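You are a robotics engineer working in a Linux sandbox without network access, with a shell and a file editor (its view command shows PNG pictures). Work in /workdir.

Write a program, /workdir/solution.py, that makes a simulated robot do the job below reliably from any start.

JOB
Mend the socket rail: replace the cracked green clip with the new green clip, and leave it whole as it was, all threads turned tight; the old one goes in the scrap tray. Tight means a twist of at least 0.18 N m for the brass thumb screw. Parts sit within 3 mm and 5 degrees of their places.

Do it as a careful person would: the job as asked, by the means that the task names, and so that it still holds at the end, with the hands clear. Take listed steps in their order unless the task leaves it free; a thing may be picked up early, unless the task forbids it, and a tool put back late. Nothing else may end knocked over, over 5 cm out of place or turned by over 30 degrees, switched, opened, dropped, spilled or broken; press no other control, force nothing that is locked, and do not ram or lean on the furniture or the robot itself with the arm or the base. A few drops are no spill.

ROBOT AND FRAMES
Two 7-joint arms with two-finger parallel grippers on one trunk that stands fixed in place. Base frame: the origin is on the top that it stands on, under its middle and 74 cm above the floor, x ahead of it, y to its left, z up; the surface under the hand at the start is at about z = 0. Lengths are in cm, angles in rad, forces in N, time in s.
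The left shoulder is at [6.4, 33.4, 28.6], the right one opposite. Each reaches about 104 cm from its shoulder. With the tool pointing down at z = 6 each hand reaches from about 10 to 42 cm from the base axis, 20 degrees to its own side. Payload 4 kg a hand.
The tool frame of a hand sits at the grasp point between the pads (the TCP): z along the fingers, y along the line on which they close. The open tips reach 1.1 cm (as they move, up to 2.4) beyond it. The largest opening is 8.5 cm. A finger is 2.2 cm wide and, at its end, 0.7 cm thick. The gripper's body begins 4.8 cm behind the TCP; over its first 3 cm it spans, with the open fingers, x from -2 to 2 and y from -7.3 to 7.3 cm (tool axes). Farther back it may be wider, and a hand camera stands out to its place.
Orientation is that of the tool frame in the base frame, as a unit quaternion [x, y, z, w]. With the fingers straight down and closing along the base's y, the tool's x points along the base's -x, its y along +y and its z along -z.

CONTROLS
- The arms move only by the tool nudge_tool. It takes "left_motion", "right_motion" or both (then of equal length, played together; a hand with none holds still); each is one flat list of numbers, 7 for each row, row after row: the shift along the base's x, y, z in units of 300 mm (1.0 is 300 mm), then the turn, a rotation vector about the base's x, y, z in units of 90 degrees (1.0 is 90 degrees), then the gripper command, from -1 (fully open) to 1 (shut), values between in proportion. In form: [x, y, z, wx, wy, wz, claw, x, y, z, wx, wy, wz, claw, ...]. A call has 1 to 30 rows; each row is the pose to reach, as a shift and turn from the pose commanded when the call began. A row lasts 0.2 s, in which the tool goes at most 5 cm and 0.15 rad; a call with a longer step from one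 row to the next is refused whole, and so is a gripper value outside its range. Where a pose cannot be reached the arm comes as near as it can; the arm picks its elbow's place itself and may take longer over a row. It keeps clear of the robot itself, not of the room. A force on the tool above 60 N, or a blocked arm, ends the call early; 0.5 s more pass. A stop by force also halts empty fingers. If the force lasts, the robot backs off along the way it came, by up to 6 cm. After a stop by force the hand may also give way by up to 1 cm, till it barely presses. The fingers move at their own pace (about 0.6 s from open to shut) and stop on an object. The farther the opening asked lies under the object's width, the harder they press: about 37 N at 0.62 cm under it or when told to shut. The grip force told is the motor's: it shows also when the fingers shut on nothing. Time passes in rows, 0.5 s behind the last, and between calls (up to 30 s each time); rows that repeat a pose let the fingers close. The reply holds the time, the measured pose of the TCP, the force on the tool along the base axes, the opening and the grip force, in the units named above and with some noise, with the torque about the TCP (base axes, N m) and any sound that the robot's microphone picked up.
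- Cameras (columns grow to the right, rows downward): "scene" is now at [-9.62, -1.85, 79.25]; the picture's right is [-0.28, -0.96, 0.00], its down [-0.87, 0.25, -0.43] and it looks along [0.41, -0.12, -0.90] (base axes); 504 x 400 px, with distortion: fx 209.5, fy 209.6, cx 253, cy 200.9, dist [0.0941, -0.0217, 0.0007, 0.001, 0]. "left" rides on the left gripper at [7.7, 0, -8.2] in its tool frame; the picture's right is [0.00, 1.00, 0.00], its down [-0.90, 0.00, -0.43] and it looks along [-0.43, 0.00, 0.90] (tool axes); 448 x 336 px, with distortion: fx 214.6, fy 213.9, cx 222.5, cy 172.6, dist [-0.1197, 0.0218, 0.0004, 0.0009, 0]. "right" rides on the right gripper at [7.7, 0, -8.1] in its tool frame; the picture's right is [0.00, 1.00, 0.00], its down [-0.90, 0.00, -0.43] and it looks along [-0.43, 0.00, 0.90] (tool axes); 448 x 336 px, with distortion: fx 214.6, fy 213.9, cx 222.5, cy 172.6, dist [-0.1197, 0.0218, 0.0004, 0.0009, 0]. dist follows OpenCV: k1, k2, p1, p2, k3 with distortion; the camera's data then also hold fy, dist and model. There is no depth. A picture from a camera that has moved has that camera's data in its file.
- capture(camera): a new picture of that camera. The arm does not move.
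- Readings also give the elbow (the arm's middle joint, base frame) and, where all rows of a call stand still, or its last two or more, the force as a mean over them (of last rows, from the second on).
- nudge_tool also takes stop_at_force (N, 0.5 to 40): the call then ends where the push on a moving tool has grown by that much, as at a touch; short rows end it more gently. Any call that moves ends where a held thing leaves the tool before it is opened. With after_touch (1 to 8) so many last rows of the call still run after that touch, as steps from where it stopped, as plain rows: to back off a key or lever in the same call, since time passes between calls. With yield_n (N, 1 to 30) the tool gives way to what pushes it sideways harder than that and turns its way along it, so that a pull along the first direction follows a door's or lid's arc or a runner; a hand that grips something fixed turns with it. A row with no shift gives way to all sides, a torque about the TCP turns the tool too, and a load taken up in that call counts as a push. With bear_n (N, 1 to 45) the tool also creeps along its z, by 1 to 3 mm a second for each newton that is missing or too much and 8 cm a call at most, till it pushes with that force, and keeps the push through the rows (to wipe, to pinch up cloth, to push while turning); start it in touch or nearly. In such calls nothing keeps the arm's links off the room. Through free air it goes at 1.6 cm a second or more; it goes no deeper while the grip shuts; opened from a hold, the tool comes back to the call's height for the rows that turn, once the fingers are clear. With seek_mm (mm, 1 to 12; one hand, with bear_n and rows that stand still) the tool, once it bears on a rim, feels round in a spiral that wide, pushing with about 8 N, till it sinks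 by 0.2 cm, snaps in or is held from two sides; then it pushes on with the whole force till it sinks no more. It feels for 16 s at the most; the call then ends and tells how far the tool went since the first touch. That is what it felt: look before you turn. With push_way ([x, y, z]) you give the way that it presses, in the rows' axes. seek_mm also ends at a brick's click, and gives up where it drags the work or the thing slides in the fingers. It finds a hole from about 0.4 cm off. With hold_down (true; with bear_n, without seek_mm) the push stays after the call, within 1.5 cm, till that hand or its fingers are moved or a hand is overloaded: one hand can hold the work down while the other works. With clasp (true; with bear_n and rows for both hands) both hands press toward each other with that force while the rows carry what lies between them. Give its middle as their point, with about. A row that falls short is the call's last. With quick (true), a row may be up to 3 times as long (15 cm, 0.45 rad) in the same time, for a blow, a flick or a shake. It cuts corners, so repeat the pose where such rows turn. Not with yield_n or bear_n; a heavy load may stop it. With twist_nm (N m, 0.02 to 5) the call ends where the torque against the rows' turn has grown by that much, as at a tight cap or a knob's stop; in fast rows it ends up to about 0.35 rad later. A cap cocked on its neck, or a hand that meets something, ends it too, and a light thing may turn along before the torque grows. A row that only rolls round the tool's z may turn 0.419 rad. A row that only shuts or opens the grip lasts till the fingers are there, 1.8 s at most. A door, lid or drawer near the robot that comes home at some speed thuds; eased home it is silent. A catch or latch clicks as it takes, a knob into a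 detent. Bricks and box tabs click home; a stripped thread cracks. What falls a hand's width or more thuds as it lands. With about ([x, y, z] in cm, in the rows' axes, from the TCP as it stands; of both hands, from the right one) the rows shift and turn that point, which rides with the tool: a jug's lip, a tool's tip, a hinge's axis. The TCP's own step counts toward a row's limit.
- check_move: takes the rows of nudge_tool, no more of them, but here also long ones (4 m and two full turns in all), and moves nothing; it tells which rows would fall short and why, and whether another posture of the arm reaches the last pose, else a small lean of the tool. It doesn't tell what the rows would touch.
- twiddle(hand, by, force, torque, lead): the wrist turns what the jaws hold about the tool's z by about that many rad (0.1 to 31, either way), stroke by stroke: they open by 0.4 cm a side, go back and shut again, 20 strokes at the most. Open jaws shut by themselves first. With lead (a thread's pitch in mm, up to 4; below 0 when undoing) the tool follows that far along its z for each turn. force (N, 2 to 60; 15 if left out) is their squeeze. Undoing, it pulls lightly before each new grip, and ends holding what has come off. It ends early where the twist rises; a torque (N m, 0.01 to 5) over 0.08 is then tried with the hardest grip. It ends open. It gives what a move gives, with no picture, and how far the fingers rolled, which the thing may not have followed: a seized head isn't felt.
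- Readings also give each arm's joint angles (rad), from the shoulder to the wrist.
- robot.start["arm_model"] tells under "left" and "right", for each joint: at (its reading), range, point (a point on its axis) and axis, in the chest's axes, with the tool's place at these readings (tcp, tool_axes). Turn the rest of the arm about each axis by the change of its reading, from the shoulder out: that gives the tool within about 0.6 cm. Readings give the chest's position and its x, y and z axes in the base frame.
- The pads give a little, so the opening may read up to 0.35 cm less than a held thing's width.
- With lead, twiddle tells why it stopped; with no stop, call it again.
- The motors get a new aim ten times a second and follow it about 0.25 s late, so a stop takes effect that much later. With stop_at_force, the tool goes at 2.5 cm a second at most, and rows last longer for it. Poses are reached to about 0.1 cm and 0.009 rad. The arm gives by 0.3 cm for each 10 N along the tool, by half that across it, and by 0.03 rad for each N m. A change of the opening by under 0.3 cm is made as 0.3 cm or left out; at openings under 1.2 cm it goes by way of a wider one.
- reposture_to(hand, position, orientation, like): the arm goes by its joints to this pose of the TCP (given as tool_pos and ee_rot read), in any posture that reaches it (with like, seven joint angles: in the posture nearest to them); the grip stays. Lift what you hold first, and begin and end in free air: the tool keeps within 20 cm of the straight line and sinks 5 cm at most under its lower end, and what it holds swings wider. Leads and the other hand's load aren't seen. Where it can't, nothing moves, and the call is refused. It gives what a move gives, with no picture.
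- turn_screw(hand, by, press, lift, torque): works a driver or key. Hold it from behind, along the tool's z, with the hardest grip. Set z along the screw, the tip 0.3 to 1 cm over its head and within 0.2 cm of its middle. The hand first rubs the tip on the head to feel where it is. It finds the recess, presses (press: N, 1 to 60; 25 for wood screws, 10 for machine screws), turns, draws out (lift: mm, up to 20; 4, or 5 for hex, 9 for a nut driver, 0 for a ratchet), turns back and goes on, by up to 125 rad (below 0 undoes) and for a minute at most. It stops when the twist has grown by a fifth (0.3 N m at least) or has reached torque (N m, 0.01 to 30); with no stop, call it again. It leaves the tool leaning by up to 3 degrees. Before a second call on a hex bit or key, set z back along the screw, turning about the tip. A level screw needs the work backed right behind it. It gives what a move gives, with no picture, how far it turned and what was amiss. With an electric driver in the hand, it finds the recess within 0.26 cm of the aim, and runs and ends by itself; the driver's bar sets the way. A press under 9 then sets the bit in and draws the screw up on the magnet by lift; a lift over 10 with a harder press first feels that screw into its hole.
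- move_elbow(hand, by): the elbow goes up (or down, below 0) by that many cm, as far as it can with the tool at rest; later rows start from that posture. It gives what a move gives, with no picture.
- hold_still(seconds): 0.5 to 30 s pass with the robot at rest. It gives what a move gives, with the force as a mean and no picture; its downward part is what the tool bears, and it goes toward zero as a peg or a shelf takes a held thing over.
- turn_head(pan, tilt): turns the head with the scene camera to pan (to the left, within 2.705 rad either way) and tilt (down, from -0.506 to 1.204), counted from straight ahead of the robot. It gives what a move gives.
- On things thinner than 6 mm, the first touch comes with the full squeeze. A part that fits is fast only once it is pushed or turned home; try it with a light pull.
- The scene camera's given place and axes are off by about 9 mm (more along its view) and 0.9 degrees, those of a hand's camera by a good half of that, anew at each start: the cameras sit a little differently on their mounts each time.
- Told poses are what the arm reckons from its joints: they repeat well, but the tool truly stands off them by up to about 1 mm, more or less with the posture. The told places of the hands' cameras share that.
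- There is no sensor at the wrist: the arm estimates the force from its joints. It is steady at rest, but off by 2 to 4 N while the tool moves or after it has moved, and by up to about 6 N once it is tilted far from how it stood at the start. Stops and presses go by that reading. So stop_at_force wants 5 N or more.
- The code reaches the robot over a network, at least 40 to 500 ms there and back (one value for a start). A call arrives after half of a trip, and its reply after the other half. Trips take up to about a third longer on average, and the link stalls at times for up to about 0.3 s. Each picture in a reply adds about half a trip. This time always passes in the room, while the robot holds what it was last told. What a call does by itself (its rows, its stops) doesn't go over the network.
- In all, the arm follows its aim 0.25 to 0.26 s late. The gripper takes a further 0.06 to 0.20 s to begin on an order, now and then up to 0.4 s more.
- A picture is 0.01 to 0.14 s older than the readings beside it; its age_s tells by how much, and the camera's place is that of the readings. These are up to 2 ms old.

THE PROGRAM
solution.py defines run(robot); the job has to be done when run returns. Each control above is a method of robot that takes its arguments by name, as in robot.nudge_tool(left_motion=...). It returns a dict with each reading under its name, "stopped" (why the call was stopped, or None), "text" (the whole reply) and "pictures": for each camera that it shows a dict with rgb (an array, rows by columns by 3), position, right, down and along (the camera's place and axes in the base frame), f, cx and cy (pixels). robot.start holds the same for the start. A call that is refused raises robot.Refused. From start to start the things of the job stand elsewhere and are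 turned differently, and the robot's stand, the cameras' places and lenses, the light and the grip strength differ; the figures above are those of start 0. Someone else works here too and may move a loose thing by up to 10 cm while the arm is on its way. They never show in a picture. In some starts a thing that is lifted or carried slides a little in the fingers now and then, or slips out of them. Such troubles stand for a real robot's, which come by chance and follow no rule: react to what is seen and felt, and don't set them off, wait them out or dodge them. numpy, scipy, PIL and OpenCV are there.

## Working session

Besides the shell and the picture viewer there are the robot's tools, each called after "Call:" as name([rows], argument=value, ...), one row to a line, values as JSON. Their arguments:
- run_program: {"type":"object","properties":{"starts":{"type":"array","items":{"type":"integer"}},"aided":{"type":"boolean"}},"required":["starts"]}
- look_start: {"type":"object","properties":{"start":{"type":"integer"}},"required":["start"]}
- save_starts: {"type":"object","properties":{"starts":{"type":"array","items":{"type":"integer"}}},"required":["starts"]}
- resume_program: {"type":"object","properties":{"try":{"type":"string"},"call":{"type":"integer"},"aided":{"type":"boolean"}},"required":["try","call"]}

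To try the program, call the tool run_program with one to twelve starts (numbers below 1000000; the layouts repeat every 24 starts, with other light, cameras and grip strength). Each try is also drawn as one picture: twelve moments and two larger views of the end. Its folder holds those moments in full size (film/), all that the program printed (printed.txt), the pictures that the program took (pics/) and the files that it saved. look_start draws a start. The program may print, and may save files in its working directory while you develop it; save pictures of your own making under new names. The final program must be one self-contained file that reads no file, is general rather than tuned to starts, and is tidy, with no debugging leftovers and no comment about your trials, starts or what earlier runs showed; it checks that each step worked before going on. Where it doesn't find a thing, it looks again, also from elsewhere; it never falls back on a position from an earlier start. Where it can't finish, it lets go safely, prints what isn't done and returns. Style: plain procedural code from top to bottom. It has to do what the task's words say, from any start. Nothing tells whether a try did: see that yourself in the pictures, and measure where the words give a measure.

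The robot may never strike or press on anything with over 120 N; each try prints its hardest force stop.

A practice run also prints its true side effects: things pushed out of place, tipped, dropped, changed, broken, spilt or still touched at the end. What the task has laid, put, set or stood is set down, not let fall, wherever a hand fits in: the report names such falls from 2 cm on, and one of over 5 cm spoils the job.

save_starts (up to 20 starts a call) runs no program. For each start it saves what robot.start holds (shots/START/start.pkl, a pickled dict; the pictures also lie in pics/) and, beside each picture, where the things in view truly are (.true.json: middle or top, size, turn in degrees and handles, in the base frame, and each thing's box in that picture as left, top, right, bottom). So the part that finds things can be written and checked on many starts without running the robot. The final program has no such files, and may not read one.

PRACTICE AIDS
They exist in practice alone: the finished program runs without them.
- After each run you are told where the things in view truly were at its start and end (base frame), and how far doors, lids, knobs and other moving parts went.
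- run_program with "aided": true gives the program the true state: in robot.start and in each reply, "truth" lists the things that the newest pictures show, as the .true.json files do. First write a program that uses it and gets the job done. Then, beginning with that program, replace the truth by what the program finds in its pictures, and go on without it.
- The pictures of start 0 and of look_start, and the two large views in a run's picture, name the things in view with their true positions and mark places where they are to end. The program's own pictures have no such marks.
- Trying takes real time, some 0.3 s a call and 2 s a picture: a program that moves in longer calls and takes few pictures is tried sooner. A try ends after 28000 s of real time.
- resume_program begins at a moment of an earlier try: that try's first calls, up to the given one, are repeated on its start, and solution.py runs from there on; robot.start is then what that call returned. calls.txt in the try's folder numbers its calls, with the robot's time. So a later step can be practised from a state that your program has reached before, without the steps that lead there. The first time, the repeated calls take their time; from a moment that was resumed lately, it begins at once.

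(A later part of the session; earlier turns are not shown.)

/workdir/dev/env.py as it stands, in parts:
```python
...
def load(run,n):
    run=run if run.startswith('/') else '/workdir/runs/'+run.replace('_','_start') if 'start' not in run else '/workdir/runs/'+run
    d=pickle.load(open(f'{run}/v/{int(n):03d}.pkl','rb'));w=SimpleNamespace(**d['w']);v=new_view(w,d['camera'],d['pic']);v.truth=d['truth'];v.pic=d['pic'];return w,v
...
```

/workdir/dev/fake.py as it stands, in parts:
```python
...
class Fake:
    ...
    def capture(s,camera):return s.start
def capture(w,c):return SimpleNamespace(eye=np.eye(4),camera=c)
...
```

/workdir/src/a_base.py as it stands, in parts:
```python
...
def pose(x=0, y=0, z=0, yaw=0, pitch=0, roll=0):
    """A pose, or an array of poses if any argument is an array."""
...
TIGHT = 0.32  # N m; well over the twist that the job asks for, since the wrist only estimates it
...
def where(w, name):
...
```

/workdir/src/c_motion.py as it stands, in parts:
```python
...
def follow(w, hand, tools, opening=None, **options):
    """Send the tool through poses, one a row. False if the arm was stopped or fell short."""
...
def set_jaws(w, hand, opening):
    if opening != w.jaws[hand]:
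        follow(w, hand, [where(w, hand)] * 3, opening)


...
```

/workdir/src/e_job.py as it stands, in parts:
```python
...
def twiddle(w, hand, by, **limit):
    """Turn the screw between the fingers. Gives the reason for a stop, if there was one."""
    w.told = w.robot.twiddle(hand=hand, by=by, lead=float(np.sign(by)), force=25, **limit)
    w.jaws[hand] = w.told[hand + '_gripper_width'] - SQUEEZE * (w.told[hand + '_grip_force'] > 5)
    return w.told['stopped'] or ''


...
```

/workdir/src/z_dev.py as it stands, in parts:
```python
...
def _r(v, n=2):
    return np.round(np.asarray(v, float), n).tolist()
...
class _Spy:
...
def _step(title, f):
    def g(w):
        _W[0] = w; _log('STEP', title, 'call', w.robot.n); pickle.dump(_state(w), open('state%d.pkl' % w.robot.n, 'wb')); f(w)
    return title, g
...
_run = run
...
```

```bash
cd /workdir; sed -n '/STEP tighten/,$p' runs/019_start11/log.txt | cut -c1-330 | head -60
```

```text
 575.9 STEP tighten the thumb screw call 222
 578.3    #223 nudge l approach/travel [34.61, -31.44, 13.09] f [-0.3, -0.1, -1.1] w 4.71 0.1 sw-8 q7 0.05  
 580.0    #224 nudge l travel/set_jaws [34.61, -31.44, 13.08] f [-0.3, -0.1, -1.1] w 3.91 0.1 sw-8 q7 0.05  
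 580.0   see v64 l board ok [1.0] at [28.89, -18.89, 0.0] y-65.6 ERR [-0.01, 0.01] dz 0.00 dyaw -0.6 tilt 0
 580.0   see v64 l screw ok [1.0] at [13.77, 0.03, 2.2] y-0.9 ERR [-0.01, -0.07] dz 0.00 dyaw -67.5 tilt 0
 581.4    #226 nudge l take/approach [34.59, -31.44, 12.96] f [-0.6, 0.4, -0.9] w 3.91 0.2 sw-8 q7 0.05  
 584.7    #227 nudge l take/approach [34.57, -31.48, 7.08] f [-2.7, -1.1, 1.0] w 3.91 0.1 sw-8 q7 0.07  
 584.7 approach screw ('left', 0, 0)
 586.4    #228 nudge l take/set_jaws [34.57, -31.49, 7.11] f [-2.5, 0.0, 1.0] w 2.6 40.5 sw-8 q7 0.08  
 586.4   inhand v65
 587.6    #230 nudge l tighten_screw/push_screw [34.59, -31.52, 7.3] f [-2.5, -0.3, -0.2] w 2.6 40.4 sw-8 q7 0.08  
 591.3    #231 nudge l tighten_screw/push_screw [32.4, -26.66, 7.37] f [-2.1, 0.3, -0.5] w 2.6 40.2 sw-9 q7 0.12  
 593.1    #232 nudge l tighten_screw/push_screw [32.4, -26.66, 6.97] f [0.5, -2.0, 1.2] w 2.53 38.8 sw-9 q7 0.12  
 596.0    #233 nudge l g/tighten_screw [32.31, -26.67, 6.94] f [-0.3, 1.7, 3.3] w 2.53 38.9 sw2 q7 1.01  
 596.0 off [0.15, 0.004]
 658.2    #234 twidd l screw_in/twiddle [32.35, -26.63, 6.79] f [-0.2, -0.6, 0.5] w 3.8 0.0 sw34 q7 2.65  !! ['fingers rolled: 14.486', 'strokes: 6']
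 718.0    #235 twidd l screw_in/twiddle [32.38, -26.59, 6.61] f [-0.7, -0.3, -0.3] w 3.8 0.1 sw37 q7 2.79  !! ['fingers rolled: 12.741', 'strokes: 5']
 731.4    #236 twidd l screw_in/twiddle [32.32, -26.53, 6.59] f [-2.2, -0.5, -0.4] w 3.8 0.0 sw36 q7 2.72  !! ['fingers rolled: 0.995', 'strokes: 1']
 742.2    #237 twidd l unscrew/twiddle [32.35, -26.63, 6.64] f [2.0, -0.5, 2.1] w 3.8 0.2 sw17 q7 0.90  !! ['fingers rolled: -2.007', 'strokes: 2']
 804.0    #238 twidd l unscrew/twiddle [32.38, -26.6, 6.88] f [-0.4, 0.4, -0.9] w 3.8 0.2 sw-21 q7 -2.75  !! ['fingers rolled: -13.439', 'strokes: 5']
 805.9    #239 nudge l unscrew/set_jaws [32.38, -26.59, 6.88] f [-0.5, 0.3, -0.9] w 2.53 39.8 sw-21 q7 -2.75  
 805.9   inhand v66
 808.2    #241 nudge l tighten_screw/unscrew [32.41, -26.53, 7.15] f [-0.6, 0.8, -9.3] w 2.53 40.3 sw-21 q7 -2.75  
 808.2 off [0.29, 0.004]
 809.7    #242 nudge l tighten_screw/unscrew [32.37, -26.66, 7.0] f [-1.2, 1.2, -7.9] w 2.53 39.4 sw-21 q7 -2.75  
 834.0    #243 twidd l unscrew/twiddle [32.35, -26.6, 6.94] f [0.5, 0.9, -1.1] w 3.84 0.0 sw-19 q7 -2.66  !! ['fingers rolled: -2.007', 'strokes: 2']
 902.5    #244 twidd l unscrew/twiddle [32.27, -26.66, 7.56] f [-0.6, -0.2, -0.1] w 2.53 40.8 sw-21 q7 -2.84 STOP it has come off its thread and is still held !! ['fingers rolled: -12.741', 'strokes: 5', 'stopped: it has come off its thread and is still held']
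 903.6    #245 nudge l tighten_screw/push_screw [32.28, -26.68, 7.4] f [-0.5, 0.6, 0.5] w 2.53 40.4 sw-21 q7 -2.84  
 905.1    #246 nudge l tighten_screw/push_screw [32.79, -27.57, 7.33] f [-1.3, 2.7, -0.2] w 2.53 41.0 sw-21 q7 -2.85  
 906.7    #247 nudge l tighten_screw/push_screw [32.81, -27.63, 7.23] f [-0.7, 2.7, 3.3] w 2.53 40.8 sw-21 q7 -2.85  
 906.7 off [0.293, 0.004]
 908.4    #248 nudge l withdraw/set_jaws [32.85, -27.61, 6.97] f [-0.8, 0.9, -0.4] w 3.91 0.0 sw-21 q7 -2.85  
 908.4 off [0.264, 0.0]
 910.2    #249 nudge l leave_screw/withdraw [32.85, -27.63, 12.93] f [-0.7, -0.2, -1.4] w 3.91 0.0 sw-21 q7 -2.88  
 915.1    #250 nudge l tighten_screw/leave_screw [32.85, -27.62, 12.93] f [-0.6, -0.4, 2.1] w 3.91 0.1 sw1 q7 -0.77  
 916.9    #251 nudge l tighten_screw/leave_screw [32.85, -27.62, 12.96] f [-0.8, 0.9, -1.6] w 3.91 0.1 sw7 q7 -0.21  
 918.9    #252 nudge l approach/travel [32.79, -27.65, 13.02] f [-0.8, 1.2, 1.6] w 3.91 0.1 sw8 q7 -0.06  
 918.9   see v67 l board ok [1.0] at [28.84, -19.03, 0.0] y-66.0 ERR [0.04, -0.03] dz 0.00 dyaw 0.0 tilt 0
 918.9   see v67 l screw ok [1.0] at [9.57, 0.15, 2.2] y-0.2 ERR [-0.01, -0.11] dz -0.00 dyaw 49.8 tilt 0
 920.3    #254 nudge l take/approach [32.87, -27.69, 13.1] f [-1.2, 0.9, 0.4] w 3.91 0.1 sw9 q7 -0.05  
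 923.7    #255 nudge l take/approach [32.86, -27.71, 7.0] f [-0.8, -2.0, 1.9] w 3.91 0.1 sw9 q7 -0.05  
 923.7 approach screw ('left', 0, 0)
 925.7    #256 nudge l take/set_jaws [32.86, -27.72, 7.03] f [-0.8, -2.0, 1.9] w 2.6 40.1 sw9 q7 -0.05  
 925.7   inhand v68
 927.0    #258 nudge l tighten_screw/push_screw [32.88, -27.72, 7.33] f [-1.2, -1.6, -1.0] w 2.55 39.3 sw9 q7 -0.05  
 928.7    #259 nudge l tighten_screw/push_screw [32.26, -26.54, 7.4] f [1.0, -4.4, -1.2] w 2.55 39.7 sw8 q7 -0.06  
 930.7    #260 nudge l tighten_screw/push_screw [32.24, -26.56, 7.02] f [2.5, -4.3, 3.3] w 2.55 39.7 sw8 q7 -0.06  
 933.6    #261 nudge l g/tighten_screw [32.05, -26.58, 7.02] f [-0.4, -1.1, 5.6] w 2.55 39.8 sw19 q7 0.84  
 933.6 off [0.243, 0.005]
 954.7    #262 twidd l screw_in/twiddle [32.13, -26.52, 6.69] f [-1.0, 0.9, -0.2] w 0.0 32.9 sw7 q7 -0.10 STOP the grip shut on nothing !! ['fingers rolled: 2.094', 'strokes: 2', 'stopped: the grip shut on nothing']
 956.9    #263 twidd l screw_in/twiddle [32.13, -26.52, 6.69] f [-1.1, 0.8, -0.3] w 0.0 33.0 sw7 q7 -0.10 STOP the jaws are shut, and hold nothing !! ['fingers rolled: 0.0', 'strokes: 0', 'stopped: the jaws are shut, and hold nothing']
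 959.3    #264 twidd l screw_in/twiddle [32.13, -26.52, 6.69] f [-1.1, 0.8, -0.3] w 0.0 33.4 sw7 q7 -0.10 STOP the jaws are shut, and hold nothing !! ['fingers rolled: 0.0', 'strokes: 0', 'stopped: the jaws are shut, and hold nothing']
 961.4    #265 twidd l unscrew/twiddle [32.13, -26.52, 6.69] f [-1.1, 0.9, -0.3] w 0.0 33.0 sw7 q7 -0.10 STOP the jaws are shut, and hold nothing !! ['fingers rolled: 0.0', 'strokes: 0', 'stopped: the jaws are shut, and hold nothing']
 963.6    #266 twidd l unscrew/twiddle [32.13, -26.52, 6.69] f [-1.1, 0.9, -0.3] w 0.0 32.9 sw7 q7 -0.10 STOP the jaws are shut, and hold nothing !! ['fingers rolled: 0.0', 'strokes: 0', 'stopped: the jaws are shut, and hold nothing']
 965.2    #267 nudge l unscrew/set_jaws [32.13, -26.52, 6.68] f [-1.1, 0.9, -0.3] w 1.68 0.2 sw7 q7 -0.10  
 967.3    #268 nudge l tighten_screw/unscrew [32.13, -26.52, 7.24] f [-0.9, 0.6, -1.0] w 1.68 0.1 sw7 q7 -0.10  
 967.3 NOTHELD screw 1.68
 969.3    #269 nudge l tighten_screw/unscrew [32.11, -26.5, 6.7] f [-0.2, -0.6, 0.5] w 1.68 0.0 sw7 q7 -0.10  
 971.8    #270 twidd l unscrew/twiddle [32.11, -26.5, 6.7] f [-0.1, -0.5, 0.4] w 0.0 33.0 sw7 q7 -0.10 STOP the jaws are shut, and hold nothing !! ['fingers rolled: 0.0', 'strokes: 0', 'stopped: the jaws are shut, and hold nothing']
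 973.9    #271 twidd l unscrew/twiddle [32.11, -26.5, 6.7] f [-0.1, -0.6, 0.4] w 0.0 33.0 sw7 q7 -0.10 STOP the jaws are shut, and hold nothing !! ['fingers rolled: 0.0', 'strokes: 0', 'stopped: the jaws are shut, and hold nothing']
```

```bash
cd /workdir; ls runs/019_start11 runs/019_start11/film; cat dev/env.py; python - <<'E'
import pickle
for n in (65,66,67,68,69,70):
    try: d=pickle.load(open(f'runs/019_start11/v/{n:03d}.pkl','rb'))
    except Exception as e: print(n,'none');continue
    print(n,d['call'],{k:(v['centre'],v['yaw'],v['tilt']) for k,v in d['truth'].items() if k in('brass thumb screw','end stop','socket rail board')})
E
```

```text
runs/019_start11:
calls.txt
film
film.png
log.txt
pics
printed.txt
solution.py
state0.pkl
state105.pkl
state122.pkl
state138.pkl
state158.pkl
state207.pkl
state222.pkl
state27.pkl
state57.pkl
state72.pkl
v

runs/019_start11/film:
00_0s.png
01_15s.png
02_32s.png
03_60s.png
04_182s.png
05_288s.png
06_341s.png
07_405s.png
08_478s.png
09_593s.png
10_804s.png
11_994s.png
import sys,pickle,json,time,glob
from PIL import Image
for f in sorted(glob.glob('/workdir/src/[a-y]*.py')): exec(compile(open(f).read(),f,'exec'))
def world(start):
    return SimpleNamespace(told=start,on={},at={},trim={c:np.eye(4) for c in HANDS+('scene',)})
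def start_of(s): return pickle.load(open(f'/workdir/shots/{s}/start.pkl','rb'))
def truth_of(s): return {t['name']:t for t in json.load(open(f'/workdir/shots/{s}/pics/000_scene.true.json'))['things']}
def draw(view,items,sc=1,mask=None,gam=1):
    im=(view.rgb/255.)**gam*255
    if mask is not None: im=im*(1-.3*mask[...,None])+mask[...,None]*np.array([40,0,60])
    im=cv2.resize(im.clip(0,255).astype(np.uint8),None,fx=sc,fy=sc,interpolation=cv2.INTER_CUBIC)
    for P in items:
        for q in (project(view,P)+.5)*sc-.5:
            if 0<=q[0]<im.shape[1]-1 and 0<=q[1]<im.shape[0]-1: im[int(round(q[1])),int(round(q[0]))]=(0,255,255)
    return im
def sheet(ims,cols,out='/workdir/pics/a.png'):
    h=max(i.shape[0] for i in ims);w=max(i.shape[1] for i in ims)
    W=np.zeros((h*((len(ims)+cols-1)//cols),w*cols,3),np.uint8)
    for k,i in enumerate(ims):W[h*(k//cols):h*(k//cols)+i.shape[0],w*(k%cols):w*(k%cols)+i.shape[1]]=i
    Image.fromarray(W).save(out)
def xyz(T): return None if T is None else [round(float(v),2) for v in (*T[:3,3],np.degrees(yaw_of(T)))]
def six(T): return np.r_[T[:3,3],np.degrees(Rotation.from_matrix(T[:3,:3]).as_rotvec())].round(2)
np.set_printoptions(suppress=True,linewidth=170)
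def load(run,n):
    run=run if run.startswith('/') else '/workdir/runs/'+run.replace('_','_start') if 'start' not in run else '/workdir/runs/'+run
    d=pickle.load(open(f'{run}/v/{int(n):03d}.pkl','rb'));w=SimpleNamespace(**d['w']);v=new_view(w,d['camera'],d['pic']);v.truth=d['truth'];v.pic=d['pic'];return w,v
def zoom(w,v,name,P,size=760,radius=3,pad=14,both=True):
    pts=apply(P,outline(w,v,name,P));px=project(v,pts[:,0]);ok=(px>0).all(1)&(px<v.rgb.shape[1::-1]).all(1)
    lo=np.maximum(px[ok].min(0)-pad,0).astype(int);hi=np.minimum(px[ok].max(0)+pad,v.rgb.shape[1::-1]).astype(int);sc=max(1,int(size/(hi-lo).max()))
    t=tint(v,COLOUR_OF[name]);e,_,sh,fo=edges(v,t,hidden(w,v,name),pts,radius)[:4];out=[]
    for im in ((v.rgb/255)**.75*255,np.dstack([t*200]*3))[:1+both]:
        im=cv2.resize(im[lo[1]:hi[1],lo[0]:hi[0]].astype(np.uint8),None,fx=sc,fy=sc,interpolation=cv2.INTER_CUBIC)
        for Q,c in ((px[sh],(0,255,255)),(e[fo&sh],(255,0,255))):
            for q in (Q-lo+.5)*sc-.5: cv2.circle(im,(int(round(q[0])),int(round(q[1]))),1,c,-1)
        out.append(im)
    return out
65 229 {'socket rail board': ([28.9, -18.9, 1.9], -65.0, 0), 'end stop': ([34.0, -30.3, 3.0], -65.0, 0), 'brass thumb screw': ([34.5, -31.4, 4.4], 2.0, 0)}
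66 240 {'socket rail board': ([28.9, -18.9, 1.9], -66.0, 0), 'end stop': ([32.0, -25.7, 3.0], -64.0, 0), 'brass thumb screw': ([32.4, -26.6, 4.1], -61.0, 0)}
67 253 {'socket rail board': ([28.8, -19.0, 1.9], -66.0, 0), 'end stop': ([32.3, -26.6, 3.0], -65.0, 0), 'brass thumb screw': ([32.9, -27.6, 4.4], 64.0, 0)}
68 257 {'socket rail board': ([28.8, -19.0, 1.9], -66.0, 0), 'end stop': ([32.3, -26.6, 3.0], -65.0, 0), 'brass thumb screw': ([32.8, -27.6, 4.4], 65.0, 1)}
69 none
70 none
```

```bash
cd /workdir; sed -n '/STEP slide the clips on/,$p' runs/019_start19/log.txt | grep -v 'travel\|set_jaws' | cut -c1-200 | head -70
```

```text
 591.9 STEP slide the clips on call 177
 591.9 CARRY new
 596.8   see v45 r board ok [0.79] at [22.58, -32.4, 0.0] y-40.7 ERR [-0.12, 0.4] dz 0.00 dyaw 0.3 tilt 0
 596.8   see v45 r new ok [0.94] at [2.98, 8.82, 0.0] y-0.4 ERR [0.14, 0.1] dz 0.00 dyaw -0.1 tilt 0
 599.0    #180 nudge r take/approach [30.79, -27.93, 8.53] f [-0.5, -0.7, -0.1] w 4.68 0.0 sw-1 q7 -0.90  
 602.6    #181 nudge r take/approach [30.9, -27.89, 2.48] f [0.1, 0.0, 0.3] w 4.68 0.1 sw-1 q7 -0.88  
 602.6 approach new ('right', 0, 0)
 604.6   inhand v46
 607.1    #184 nudge r carry/set_down [30.84, -27.92, 3.57] f [1.1, -0.8, -2.5] w 3.39 30.8 sw-1 q7 -0.88  
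 611.1   inhand v47
 611.1   see v48 r board ok [1.0] at [22.78, -32.64, 0.0] y-40.9 ERR [0.08, 0.16] dz 0.00 dyaw 0.1 tilt 0
 613.9    #188 nudge r lower/settle [30.18, -39.01, 5.81] f [0.6, 1.1, -0.8] w 3.39 31.0 sw-3 q7 -0.57  
 616.2    #189 nudge r set_down/lower [30.1, -38.96, 4.8] f [0.2, 0.9, 0.5] w 3.39 31.0 sw-3 q7 -0.58  
 620.1    #191 nudge r release/withdraw [30.04, -38.97, 10.75] f [0.7, 0.1, -1.4] w 4.73 0.1 sw-3 q7 -0.53  
 620.1   see v49 r board ok [0.99] at [22.76, -32.64, 0.0] y-40.9 ERR [0.06, 0.16] dz 0.00 dyaw 0.1 tilt 0
 620.1   see v49 r new ok [0.85] at [9.12, 0.23, 2.2] y-0.3 ERR [-0.3, 0.47] dz 0.00 dyaw -0.2 tilt 0
 620.1 SLIDE new
 633.5   see v50 l board ok [1.0] at [22.64, -32.86, 0.0] y-41.0 ERR [-0.06, -0.06] dz 0.00 dyaw -0.0 tilt 0
 633.5   see v50 l new ok [0.98] at [9.4, 0.21, 2.2] y0.0 ERR [-0.23, 0.02] dz 0.00 dyaw 0.0 tilt 0
 635.6    #198 nudge l take/approach [29.04, -38.19, 10.73] f [-0.9, 1.1, -1.1] w 4.73 0.0 sw-23 q7 -0.46  
 639.1    #199 nudge l take/approach [29.76, -38.75, 4.86] f [-0.3, 0.5, -1.9] w 4.73 0.1 sw-23 q7 -0.46  
 639.1 approach new ('left', 0, 9)
 641.1   inhand v51
 647.1    #202 nudge l slide_clips_on/slide [22.62, -32.83, 4.98] f [1.8, -0.8, 2.4] w 3.39 31.5 sw-24 q7 -0.41  
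 650.3    #203 nudge l slide_clips_on/slide [19.11, -29.74, 4.97] f [2.5, -0.8, 5.1] w 3.39 31.5 sw-23 q7 -0.42  
 650.3 off [0.217, 0.006]
 655.3    #205 nudge l release/withdraw [18.25, -29.04, 10.53] f [0.5, 0.1, 0.1] w 4.73 0.0 sw-23 q7 -0.45  
 655.3 off [0.386, 0.0]
 655.3   see v52 l board ok [1.0] at [22.51, -32.79, 0.0] y-41.0 ERR [-0.19, 0.01] dz 0.00 dyaw 0.0 tilt 0
 655.3   see v52 l new ok [0.91] at [-4.32, 0.02, 2.2] y0.3 ERR [-0.14, -0.04] dz 0.00 dyaw 0.3 tilt 0
 655.3 SLIDE orange
 666.5   see v53 r board ok [0.98] at [22.68, -32.56, 0.0] y-41.0 ERR [-0.02, 0.24] dz 0.00 dyaw 0.0 tilt 0
 666.5   see v53 r orange MISS [0.0] at [14.5, 0.28, 2.2] y-0.0 ERR [0.2, 0.24] dz 0.00 dyaw 0.0 tilt 0
 666.5 SEARCH board
 681.5   see v54 l board ok [1.0] at [22.5, -32.82, 0.0] y-40.9 ERR [-0.2, -0.02] dz 0.00 dyaw 0.1 tilt 0
 684.3   see v55 l board ok [1.0] at [22.5, -32.82, 0.0] y-40.9 ERR [-0.2, -0.02] dz 0.00 dyaw 0.1 tilt 0
 684.3 SEARCH orange
 696.8   see v56 r orange ok [1.0] at [14.6, 0.58, 2.2] y0.5 ERR [0.31, 0.16] dz 0.00 dyaw 0.6 tilt 0
 700.0   see v57 r orange ok [1.0] at [14.59, 0.51, 2.2] y0.4 ERR [0.26, 0.12] dz 0.00 dyaw 0.5 tilt 0
 707.1   see v58 r board ok [0.99] at [22.69, -32.58, 0.0] y-41.0 ERR [-0.01, 0.22] dz 0.00 dyaw 0.0 tilt 0
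 707.1   see v58 r orange MISS [0.0] at [14.59, 0.51, 2.2] y0.4 ERR [0.44, 0.33] dz 0.00 dyaw 0.5 tilt 0
 707.1 SEARCH board
 717.5   see v59 l board ok [1.0] at [22.49, -32.81, 0.0] y-40.9 ERR [-0.21, -0.01] dz 0.00 dyaw 0.1 tilt 0
 720.3   see v60 l board ok [1.0] at [22.51, -32.83, 0.0] y-40.9 ERR [-0.19, -0.03] dz 0.00 dyaw 0.1 tilt 0
 720.3 SEARCH orange
 732.3   see v61 r orange ok [1.0] at [14.57, 0.58, 2.2] y0.2 ERR [0.3, 0.17] dz 0.00 dyaw 0.3 tilt 0
 735.5   see v62 r orange ok [1.0] at [14.58, 0.53, 2.2] y-0.2 ERR [0.28, 0.12] dz 0.00 dyaw -0.1 tilt 0
 742.4   see v63 r board ok [0.97] at [22.67, -32.57, 0.0] y-41.0 ERR [-0.03, 0.23] dz 0.00 dyaw 0.0 tilt 0
 742.4   see v63 r orange MISS [0.0] at [14.58, 0.53, 2.2] y-0.2 ERR [0.43, 0.37] dz 0.00 dyaw -0.2 tilt 0
 742.4 SEARCH board
 752.8   see v64 l board ok [1.0] at [22.48, -32.81, 0.0] y-40.9 ERR [-0.22, -0.01] dz 0.00 dyaw 0.1 tilt 0
 755.6   see v65 l board ok [0.99] at [22.47, -32.81, 0.0] y-40.9 ERR [-0.23, -0.01] dz 0.00 dyaw 0.1 tilt 0
 755.6 SEARCH orange
 759.4   see v66 l orange ok [0.8] at [14.57, 0.1, 2.2] y-0.1 ERR [-0.04, -0.17] dz 0.00 dyaw 0.1 tilt 0
 763.4   see v67 l orange ok [1.0] at [14.46, 0.13, 2.2] y0.2 ERR [-0.1, -0.08] dz 0.00 dyaw 0.3 tilt 0
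 774.9   see v68 r board ok [1.0] at [22.66, -32.58, 0.0] y-40.9 ERR [-0.04, 0.22] dz 0.00 dyaw 0.1 tilt 0
 774.9   see v68 r orange MISS [0.0] at [14.46, 0.13, 2.2] y0.2 ERR [0.07, 0.15] dz -0.00 dyaw 0.3 tilt 0
 774.9 SEARCH board
 785.4   see v69 l board ok [1.0] at [22.51, -32.84, 0.0] y-40.9 ERR [-0.19, -0.04] dz 0.00 dyaw 0.1 tilt 0
 788.1   see v70 l board ok [1.0] at [22.51, -32.81, 0.0] y-40.9 ERR [-0.19, -0.01] dz 0.00 dyaw 0.1 tilt 0
 788.1 SEARCH orange
 800.1   see v71 r orange ok [1.0] at [14.59, 0.54, 2.2] y0.3 ERR [0.29, 0.16] dz -0.00 dyaw 0.4 tilt 0
 803.2   see v72 r orange ok [1.0] at [14.58, 0.48, 2.2] y0.3 ERR [0.24, 0.11] dz -0.00 dyaw 0.4 tilt 0
 810.1   see v73 r board ok [0.97] at [22.68, -32.54, 0.0] y-40.9 ERR [-0.02, 0.26] dz 0.00 dyaw 0.1 tilt 0
 810.1   see v73 r orange MISS [0.0] at [14.58, 0.48, 2.2] y0.3 ERR [0.41, 0.36] dz -0.00 dyaw 0.3 tilt 0
 810.1 SEARCH board
 820.6   see v74 l board ok [1.0] at [22.5, -32.81, 0.0] y-40.9 ERR [-0.2, -0.01] dz 0.00 dyaw 0.1 tilt 0
 823.3   see v75 l board ok [1.0] at [22.5, -32.82, 0.0] y-40.9 ERR [-0.2, -0.02] dz 0.00 dyaw 0.1 tilt 0
 823.3 SEARCH orange
 835.2   see v76 r orange ok [1.0] at [14.59, 0.57, 2.2] y0.7 ERR [0.3, 0.16] dz -0.00 dyaw 0.8 tilt 0
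```

```bash
cd /workdir; cat dev/show.py; python dev/show.py 019_19:53,57,50,49:orange
```

```text
# show.py run:n[:name] ...   picture with believed outlines (+ tint of name)
exec(open('/workdir/dev/env.py').read())
ims=[];sc=float(__import__('os').environ.get('SC',1))
for a in sys.argv[1:]:
    p=a.split(':')
    for n in p[1].split(','):
        w,v=load(p[0],n);name=p[2] if len(p)>2 else None
        items=[]
        if name and name in w.on:
            P=where(w,name);Q,s=fit(w,v,name,P);print(a,n,'support',round(s,2),six(inv(P)@Q));items=[apply(Q,outline(w,v,name,Q)[:,0])]
        ims.append(draw(v,items,sc,hidden(w,v,name) if name else None))
        if name: ims.append(cv2.resize(np.dstack([tint(v,COLOUR_OF[name])*255]*3).astype(np.uint8),None,fx=sc,fy=sc))
sheet(ims,min(len(ims),int(4/sc)))
019_19:53,57,50,49:orange 53 support 0.78 [-0.32  0.12  0.    0.    0.    1.06]
019_19:53,57,50,49:orange 57 support 1.0 [-0.01 -0.07  0.    0.    0.   -0.04]
019_19:53,57,50,49:orange 50 support 0.87 [-0.1  -0.43  0.    0.    0.    0.24]
019_19:53,57,50,49:orange 49 support 0.99 [-0.23 -0.14  0.    0.    0.    0.3 ]
```

View /workdir/pics/a.png

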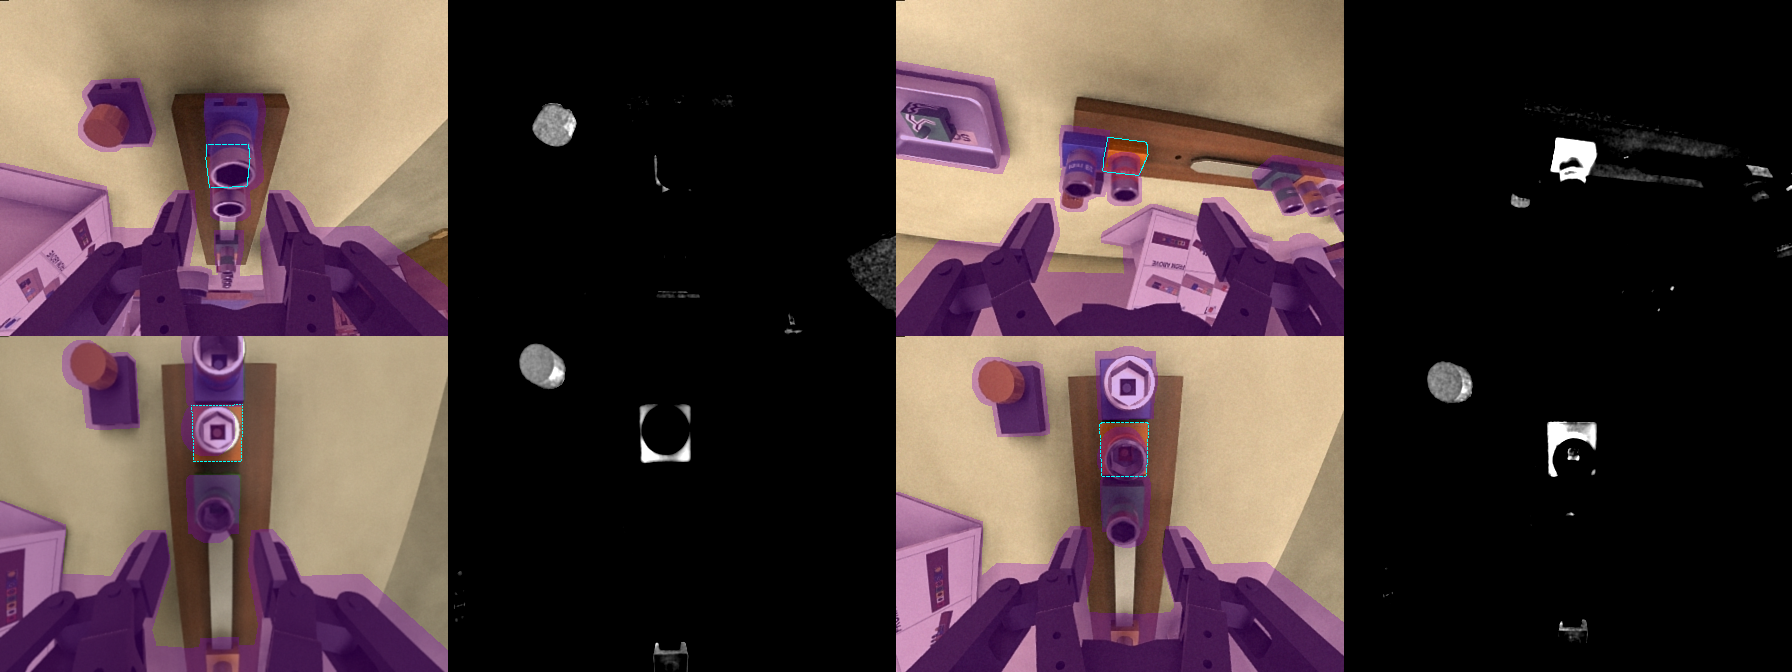

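```bash
cd /workdir; python -c "
from PIL import Image
im=Image.open('runs/019_start11/film.png');print(im.size)
w,h=im.size
im.crop((0,int(h*0.58),w,h)).save('pics/a.png')"; grep -n '^26[0-3]\|^ *26[0-3]' runs/019_start11/calls.txt | cut -c1-250
```

```text
(1280, 1000)
260:260 930.7 s nudge_tool
261:261 933.6 s nudge_tool
262:262 954.7 s twiddle
263:263 956.9 s twiddle
```

View /workdir/pics/a.png

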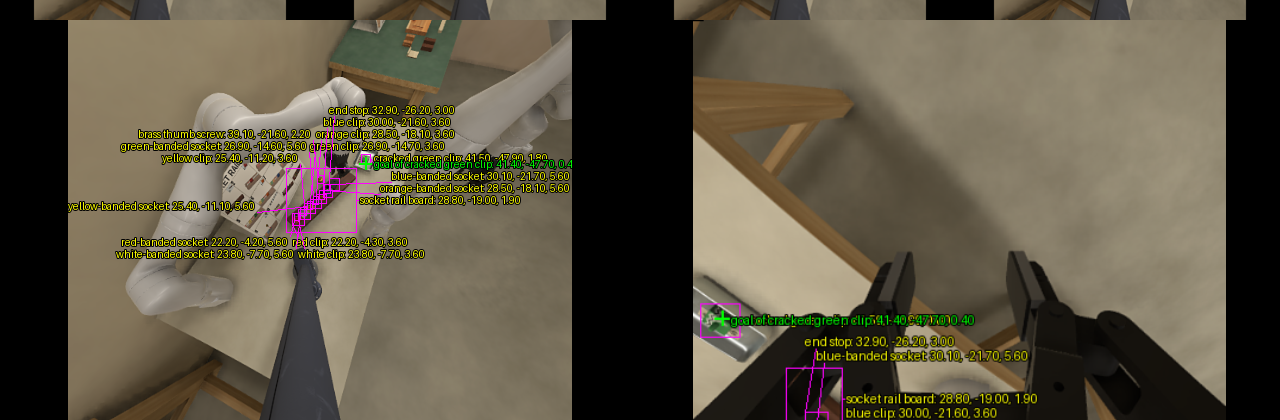

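```bash
cd /workdir; cat mk.sh; cat > dev/x11.py <<'E'
def tr(w, tag):
    capture(w, 'left')
    b=_T.get('socket rail board'); B=pose(*b['centre'][:2],0,np.radians(b['yaw']))
    print(tag, _r((inv(B)@where(w,'left'))[:3,3]), 'f', _r(w.told['left_ft_force'],1), 'tq', _r(w.told['left_wrist_torque']), w.told['left_gripper_width'], {k[-5:]:(_r((inv(B)@np.r_[v['centre'],1])[:3]),v['yaw'],v['tilt']) for k,v in _T.items() if k in('brass thumb screw','end stop','blue clip')}, b['centre'], b['yaw'])
def exp(w):
    w.jaws['left']=1.7
    tr(w,'start')
    for i in range(4):
        follow(w,'left',where(w,'left')@pose(z=0.01,yaw=np.linspace(0.25,0.5,2)))
        tr(w,'roll')
    set_jaws(w,'left',3.4); tr(w,'open')
    for i in range(3):
        follow(w,'left',where(w,'left')@pose(yaw=np.linspace(-0.33,-1,3)))
        tr(w,'back')
STEPS=[_step('x',exp)]
def run(robot):
    try: _run(_Spy(robot))
    except Exception: print(traceback.format_exc()[-900:])
E
bash mk.sh "$(cat dev/x11.py)"
```

```text
cat src/[a-z]_*.py > solution.py; [ -n "$1" ] && echo "$1" >> solution.py; python -m py_compile solution.py
```

Call:
resume_program(try="019_start11", call=261, aided=true)

```text
start 11: the program ran to its end; ended at 948 s after 17 calls; force stops 0; side effects: none; picture: runs/020_start11/film.png
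truly, at the start (base frame, cm): socket rail board middle [28.9, -18.9, 1.9], turned -65.0 degrees; red clip middle [22.2, -4.3, 3.6], turned -65.0 degrees; red-banded socket middle [22.2, -4.3, 5.6], turned -65.0 degrees; white clip middle [23.8, -7.7, 3.6], turned -65.0 degrees; white-banded socket middle [23.8, -7.7, 5.6], turned -65.0 degrees; yellow clip middle [25.4, -11.2, 3.6], turned -65.0 degrees; yellow-banded socket middle [25.4, -11.2, 5.6], turned -65.0 degrees; green clip middle [-8.0, -17.2, 1.4], turned -72.0 degrees; green-banded socket middle [27.0, -14.7, 5.6], turned -65.0 degrees; orange clip middle [28.6, -18.1, 3.6], turned -65.0 degrees; orange-banded socket middle [28.6, -18.1, 5.6], turned -65.0 degrees; blue clip middle [30.2, -21.6, 3.6], turned -65.0 degrees; blue-banded socket middle [30.2, -21.6, 5.6], turned -65.0 degrees; end stop middle [32.0, -25.6, 3.0], turned -65.0 degrees; brass thumb screw middle [32.5, -26.6, 3.8], turned -65.0 degrees; cracked green clip middle [27.0, -14.7, 3.6], turned -65.0 degrees
truly, at the end (base frame, cm): socket rail board middle [28.8, -19.0, 1.9], turned -66.0 degrees; red clip middle [22.2, -4.3, 3.6], turned -66.0 degrees; green clip middle [26.9, -14.7, 3.6], turned -66.0 degrees; orange clip middle [28.5, -18.1, 3.6], turned -66.0 degrees; orange-banded socket middle [28.5, -18.1, 5.6], turned -65.0 degrees; blue clip middle [30.0, -21.6, 3.6], turned -66.0 degrees; blue-banded socket middle [30.0, -21.7, 5.6], turned -65.0 degrees; end stop middle [31.9, -25.8, 3.0], turned -66.0 degrees; brass thumb screw middle [32.3, -26.7, 4.3], turned -116.0 degrees; cracked green clip middle [41.5, -47.9, 1.8], turned -45.0 degrees; scrap tray top [41.4, -47.7, 0.4], turned -45.0 degrees; scrap tray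 middle [41.4, -47.7, 1.3], turned -45.0 degrees; socket rail leaflet middle [39.0, 3.5, 13.3], turned -43.0 degrees
start [8.25, -0.1, 7.02] f [-0.4, -1.1, 5.6] tq [-0.23, -0.18, 0.15] 2.55 {' clip': ([2.86, 0.04, 3.6], -66.0, 0), ' stop': ([7.25, 0.06, 3.0], -66.0, 0), 'screw': ([8.19, -0.04, 4.4], 8.0, 1)} [28.8, -19.0, 1.9] -66.0
roll [8.23, -0.06, 7.02] f [0.1, -0.7, 4.2] tq [-0.16, 0.06, 0.04] 2.55 {' clip': ([2.86, 0.04, 3.6], -66.0, 0), ' stop': ([7.29, 0.15, 3.0], -66.0, 0), 'screw': ([8.23, 0.06, 4.4], -21.0, 1)} [28.8, -19.0, 1.9] -66.0
roll [8.2, -0.03, 7.03] f [-1.8, -0.7, 4.9] tq [0.0, -0.29, -0.02] 2.55 {' clip': ([2.86, 0.04, 3.6], -66.0, 0), ' stop': ([7.29, 0.15, 3.0], -66.0, 0), 'screw': ([8.23, 0.06, 4.4], -49.0, 1)} [28.8, -19.0, 1.9] -66.0
roll [8.18, -0.07, 7.03] f [0.4, 0.4, 4.5] tq [-0.13, -0.05, 0.2] 2.55 {' clip': ([2.86, 0.04, 3.6], -66.0, 0), ' stop': ([7.25, 0.06, 3.0], -66.0, 0), 'screw': ([8.29, -0.08, 4.4], -78.0, 1)} [28.8, -19.0, 1.9] -66.0
roll [8.18, -0.05, 7.03] f [-1.0, 1.3, 5.1] tq [-0.22, -0.05, 0.09] 2.55 {' clip': ([2.86, 0.04, 3.6], -66.0, 0), ' stop': ([7.25, 0.06, 3.0], -66.0, 0), 'screw': ([8.29, -0.08, 4.4], -107.0, 1)} [28.8, -19.0, 1.9] -66.0
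open [8.18, -0.05, 7.02] f [0.5, 1.8, 0.3] tq [-0.18, -0.07, 0.1] 3.4 {' clip': ([2.86, 0.04, 3.6], -66.0, 0), ' stop': ([7.47, 0.07, 3.0], -66.0, 0), 'screw': ([8.46, 0.07, 4.3], -116.0, 0)} [28.8, -19.0, 1.9] -66.0
back [8.2, 0.03, 6.68] f [-0.4, 0.5, 2.3] tq [-0.07, -0.15, 0.03] 3.4 {' clip': ([2.86, 0.04, 3.6], -66.0, 0), ' stop': ([7.47, 0.07, 3.0], -66.0, 0), 'screw': ([8.46, 0.07, 4.3], -116.0, 0)} [28.8, -19.0, 1.9] -66.0
back [8.18, -0.02, 6.66] f [-1.6, 1.6, -0.1] tq [-0.29, -0.24, -0.01] 3.4 {' clip': ([2.86, 0.04, 3.6], -66.0, 0), ' stop': ([7.47, 0.07, 3.0], -66.0, 0), 'screw': ([8.46, 0.07, 4.3], -116.0, 0)} [28.8, -19.0, 1.9] -66.0
back [8.17, 0.01, 6.64] f [-0.9, 0.7, 0.4] tq [-0.07, -0.19, -0.01] 3.4 {' clip': ([2.86, 0.04, 3.6], -66.0, 0), ' stop': ([7.47, 0.07, 3.0], -66.0, 0), 'screw': ([8.46, 0.07, 4.3], -116.0, 0)} [28.8, -19.0, 1.9] -66.0
The socket rail is mended.
```

```bash
cd /workdir; python - <<'E'
s=open('dev/x11.py').read()
a=s.index("    for i in range(4)");b=s.index("STEPS=")
open('dev/x11b.py','w').write(s[:a]+"""    print(twiddle(w,'left',5,torque=TIGHT), w.told['fingers rolled']); tr(w,'tw')
"""+s[b:])
E
bash mk.sh "$(cat dev/x11b.py)"
```

```text
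(no output)
```

Call:
resume_program(try="019_start11", call=261, aided=true)

```text
start 11: the program ran to its end; ended at 955 s after 3 calls; force stops 0; side effects: none; picture: runs/021_start11/film.png
truly, at the start (base frame, cm): socket rail board middle [28.9, -18.9, 1.9], turned -65.0 degrees; red clip middle [22.2, -4.3, 3.6], turned -65.0 degrees; red-banded socket middle [22.2, -4.3, 5.6], turned -65.0 degrees; white clip middle [23.8, -7.7, 3.6], turned -65.0 degrees; white-banded socket middle [23.8, -7.7, 5.6], turned -65.0 degrees; yellow clip middle [25.4, -11.2, 3.6], turned -65.0 degrees; yellow-banded socket middle [25.4, -11.2, 5.6], turned -65.0 degrees; green clip middle [-8.0, -17.2, 1.4], turned -72.0 degrees; green-banded socket middle [27.0, -14.7, 5.6], turned -65.0 degrees; orange clip middle [28.6, -18.1, 3.6], turned -65.0 degrees; orange-banded socket middle [28.6, -18.1, 5.6], turned -65.0 degrees; blue clip middle [30.2, -21.6, 3.6], turned -65.0 degrees; blue-banded socket middle [30.2, -21.6, 5.6], turned -65.0 degrees; end stop middle [32.0, -25.6, 3.0], turned -65.0 degrees; brass thumb screw middle [32.5, -26.6, 3.8], turned -65.0 degrees; cracked green clip middle [27.0, -14.7, 3.6], turned -65.0 degrees
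truly, at the end (base frame, cm): socket rail board middle [28.8, -19.0, 1.9], turned -66.0 degrees; red clip middle [22.2, -4.3, 3.6], turned -66.0 degrees; red-banded socket middle [22.2, -4.3, 5.6], turned -66.0 degrees; white clip middle [23.8, -7.8, 3.6], turned -66.0 degrees; white-banded socket middle [23.8, -7.7, 5.6], turned -66.0 degrees; yellow clip middle [25.3, -11.2, 3.6], turned -66.0 degrees; yellow-banded socket middle [25.3, -11.2, 5.6], turned -66.0 degrees; green clip middle [26.8, -14.7, 3.6], turned -66.0 degrees; green-banded socket middle [26.9, -14.7, 5.6], turned -73.0 degrees; orange clip middle [28.4, -18.2, 3.6], turned -66.0 degrees; orange-banded socket middle [28.4, -18.1, 5.6], turned -65.0 degrees; blue clip middle [29.9, -21.7, 3.6], turned -66.0 degrees; blue-banded socket middle [29.9, -21.7, 5.6], turned -66.0 degrees; end stop middle [31.9, -25.9, 3.0], turned -66.0 degrees; brass thumb screw middle [32.2, -26.8, 4.3], turned 79.0 degrees; cracked green clip middle [41.5, -47.9, 1.8], turned -45.0 degrees
start [8.25, -0.1, 7.02] f [-0.4, -1.1, 5.6] tq [-0.23, -0.18, 0.15] 2.55 {' clip': ([2.86, 0.04, 3.6], -66.0, 0), ' stop': ([7.25, 0.06, 3.0], -66.0, 0), 'screw': ([8.19, -0.04, 4.4], 8.0, 1)} [28.8, -19.0, 1.9] -66.0
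 4.992
tw [8.73, 0.04, 7.07] f [-0.4, -0.5, -0.3] tq [0.02, -0.18, 0.11] 3.84 {' clip': ([2.91, -0.09, 3.6], -66.0, 0), ' stop': ([7.56, 0.03, 3.0], -66.0, 0), 'screw': ([8.51, -0.07, 4.3], 79.0, 0)} [28.8, -19.0, 1.9] -66.0
The socket rail is mended.
```

```bash
cd /workdir; sed -i "s/    tr(w,'start')//; s/twiddle(w,'left',5,/twiddle(w,'left',31,/" dev/x11b.py; bash mk.sh "$(cat dev/x11b.py)"
```

```text
(no output)
```

Call:
resume_program(try="019_start11", call=261, aided=true)

```text
start 11: the program ran to its end; ended at 955 s after 2 calls; force stops 0; side effects: none; picture: runs/022_start11/film.png
truly, at the start (base frame, cm): socket rail board middle [28.9, -18.9, 1.9], turned -65.0 degrees; red clip middle [22.2, -4.3, 3.6], turned -65.0 degrees; red-banded socket middle [22.2, -4.3, 5.6], turned -65.0 degrees; white clip middle [23.8, -7.7, 3.6], turned -65.0 degrees; white-banded socket middle [23.8, -7.7, 5.6], turned -65.0 degrees; yellow clip middle [25.4, -11.2, 3.6], turned -65.0 degrees; yellow-banded socket middle [25.4, -11.2, 5.6], turned -65.0 degrees; green clip middle [-8.0, -17.2, 1.4], turned -72.0 degrees; green-banded socket middle [27.0, -14.7, 5.6], turned -65.0 degrees; orange clip middle [28.6, -18.1, 3.6], turned -65.0 degrees; orange-banded socket middle [28.6, -18.1, 5.6], turned -65.0 degrees; blue clip middle [30.2, -21.6, 3.6], turned -65.0 degrees; blue-banded socket middle [30.2, -21.6, 5.6], turned -65.0 degrees; end stop middle [32.0, -25.6, 3.0], turned -65.0 degrees; brass thumb screw middle [32.5, -26.6, 3.8], turned -65.0 degrees; cracked green clip middle [27.0, -14.7, 3.6], turned -65.0 degrees
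truly, at the end (base frame, cm): socket rail board middle [28.8, -19.0, 1.9], turned -66.0 degrees; red clip middle [22.2, -4.3, 3.6], turned -66.0 degrees; red-banded socket middle [22.2, -4.2, 5.6], turned -65.0 degrees; white clip middle [23.8, -7.7, 3.6], turned -66.0 degrees; white-banded socket middle [23.8, -7.7, 5.6], turned -66.0 degrees; yellow clip middle [25.4, -11.2, 3.6], turned -66.0 degrees; yellow-banded socket middle [25.4, -11.1, 5.6], turned -66.0 degrees; green clip middle [26.9, -14.7, 3.6], turned -66.0 degrees; green-banded socket middle [26.9, -14.6, 5.6], turned -73.0 degrees; orange clip middle [28.5, -18.1, 3.6], turned -66.0 degrees; orange-banded socket middle [28.5, -18.1, 5.6], turned -66.0 degrees; blue clip middle [30.0, -21.6, 3.6], turned -66.0 degrees; blue-banded socket middle [30.1, -21.7, 5.6], turned -78.0 degrees; end stop middle [32.9, -26.2, 3.0], turned -49.0 degrees; brass thumb screw middle [39.1, -21.6, 2.2], turned 7.0 degrees; cracked green clip middle [41.5, -47.9, 1.8], turned -45.0 degrees
the grip shut on nothing 2.094
tw [8.22, -0.0, 6.68] f [-1.0, 0.9, -0.2] tq [-0.32, -0.18, 0.14] 0.0 {' clip': ([2.86, 0.04, 3.6], -66.0, 0), ' stop': ([8.25, 0.82, 3.0], -49.0, 0), 'screw': ([6.56, 8.35, 2.2], 7.0, 180)} [28.8, -19.0, 1.9] -66.0
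The socket rail is mended.
```

```bash
cd /workdir; sed -i "s/twiddle(w,'left',31,/twiddle(w,'left',2.094,/" dev/x11b.py; bash mk.sh "$(cat dev/x11b.py)"
```

```text
(no output)
```

Call:
resume_program(try="019_start11", call=261, aided=true)

```text
start 11: the program ran to its end; ended at 942 s after 2 calls; force stops 0; side effects: none; picture: runs/023_start11/film.png
truly, at the start (base frame, cm): socket rail board middle [28.9, -18.9, 1.9], turned -65.0 degrees; red clip middle [22.2, -4.3, 3.6], turned -65.0 degrees; red-banded socket middle [22.2, -4.3, 5.6], turned -65.0 degrees; white clip middle [23.8, -7.7, 3.6], turned -65.0 degrees; white-banded socket middle [23.8, -7.7, 5.6], turned -65.0 degrees; yellow clip middle [25.4, -11.2, 3.6], turned -65.0 degrees; yellow-banded socket middle [25.4, -11.2, 5.6], turned -65.0 degrees; green clip middle [-8.0, -17.2, 1.4], turned -72.0 degrees; green-banded socket middle [27.0, -14.7, 5.6], turned -65.0 degrees; orange clip middle [28.6, -18.1, 3.6], turned -65.0 degrees; orange-banded socket middle [28.6, -18.1, 5.6], turned -65.0 degrees; blue clip middle [30.2, -21.6, 3.6], turned -65.0 degrees; blue-banded socket middle [30.2, -21.6, 5.6], turned -65.0 degrees; end stop middle [32.0, -25.6, 3.0], turned -65.0 degrees; brass thumb screw middle [32.5, -26.6, 3.8], turned -65.0 degrees; cracked green clip middle [27.0, -14.7, 3.6], turned -65.0 degrees
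truly, at the end (base frame, cm): socket rail board middle [28.8, -19.0, 1.9], turned -66.0 degrees; red clip middle [22.2, -4.3, 3.6], turned -66.0 degrees; red-banded socket middle [22.3, -4.2, 5.6], turned -66.0 degrees; white clip middle [23.8, -7.7, 3.6], turned -66.0 degrees; white-banded socket middle [23.8, -7.7, 5.6], turned -66.0 degrees; yellow clip middle [25.4, -11.2, 3.6], turned -66.0 degrees; yellow-banded socket middle [25.4, -11.2, 5.6], turned -66.0 degrees; green clip middle [26.9, -14.7, 3.6], turned -66.0 degrees; green-banded socket middle [26.9, -14.7, 5.6], turned -73.0 degrees; orange clip middle [28.4, -18.2, 3.6], turned -66.0 degrees; orange-banded socket middle [28.5, -18.1, 5.6], turned -65.0 degrees; blue clip middle [30.0, -21.6, 3.6], turned -66.0 degrees; blue-banded socket middle [30.0, -21.7, 5.6], turned -65.0 degrees; end stop middle [31.9, -25.8, 3.0], turned -68.0 degrees; brass thumb screw middle [32.3, -26.7, 4.3], turned -103.0 degrees; cracked green clip middle [41.5, -47.9, 1.8], turned -45.0 degrees
 2.094
tw [8.11, 0.02, 6.7] f [-0.4, 0.7, 1.1] tq [-0.35, -0.18, 0.05] 3.84 {' clip': ([2.86, 0.04, 3.6], -66.0, 0), ' stop': ([7.47, 0.07, 3.0], -68.0, 0), 'screw': ([8.46, 0.07, 4.3], -103.0, 0)} [28.8, -19.0, 1.9] -66.0
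The socket rail is mended.
```

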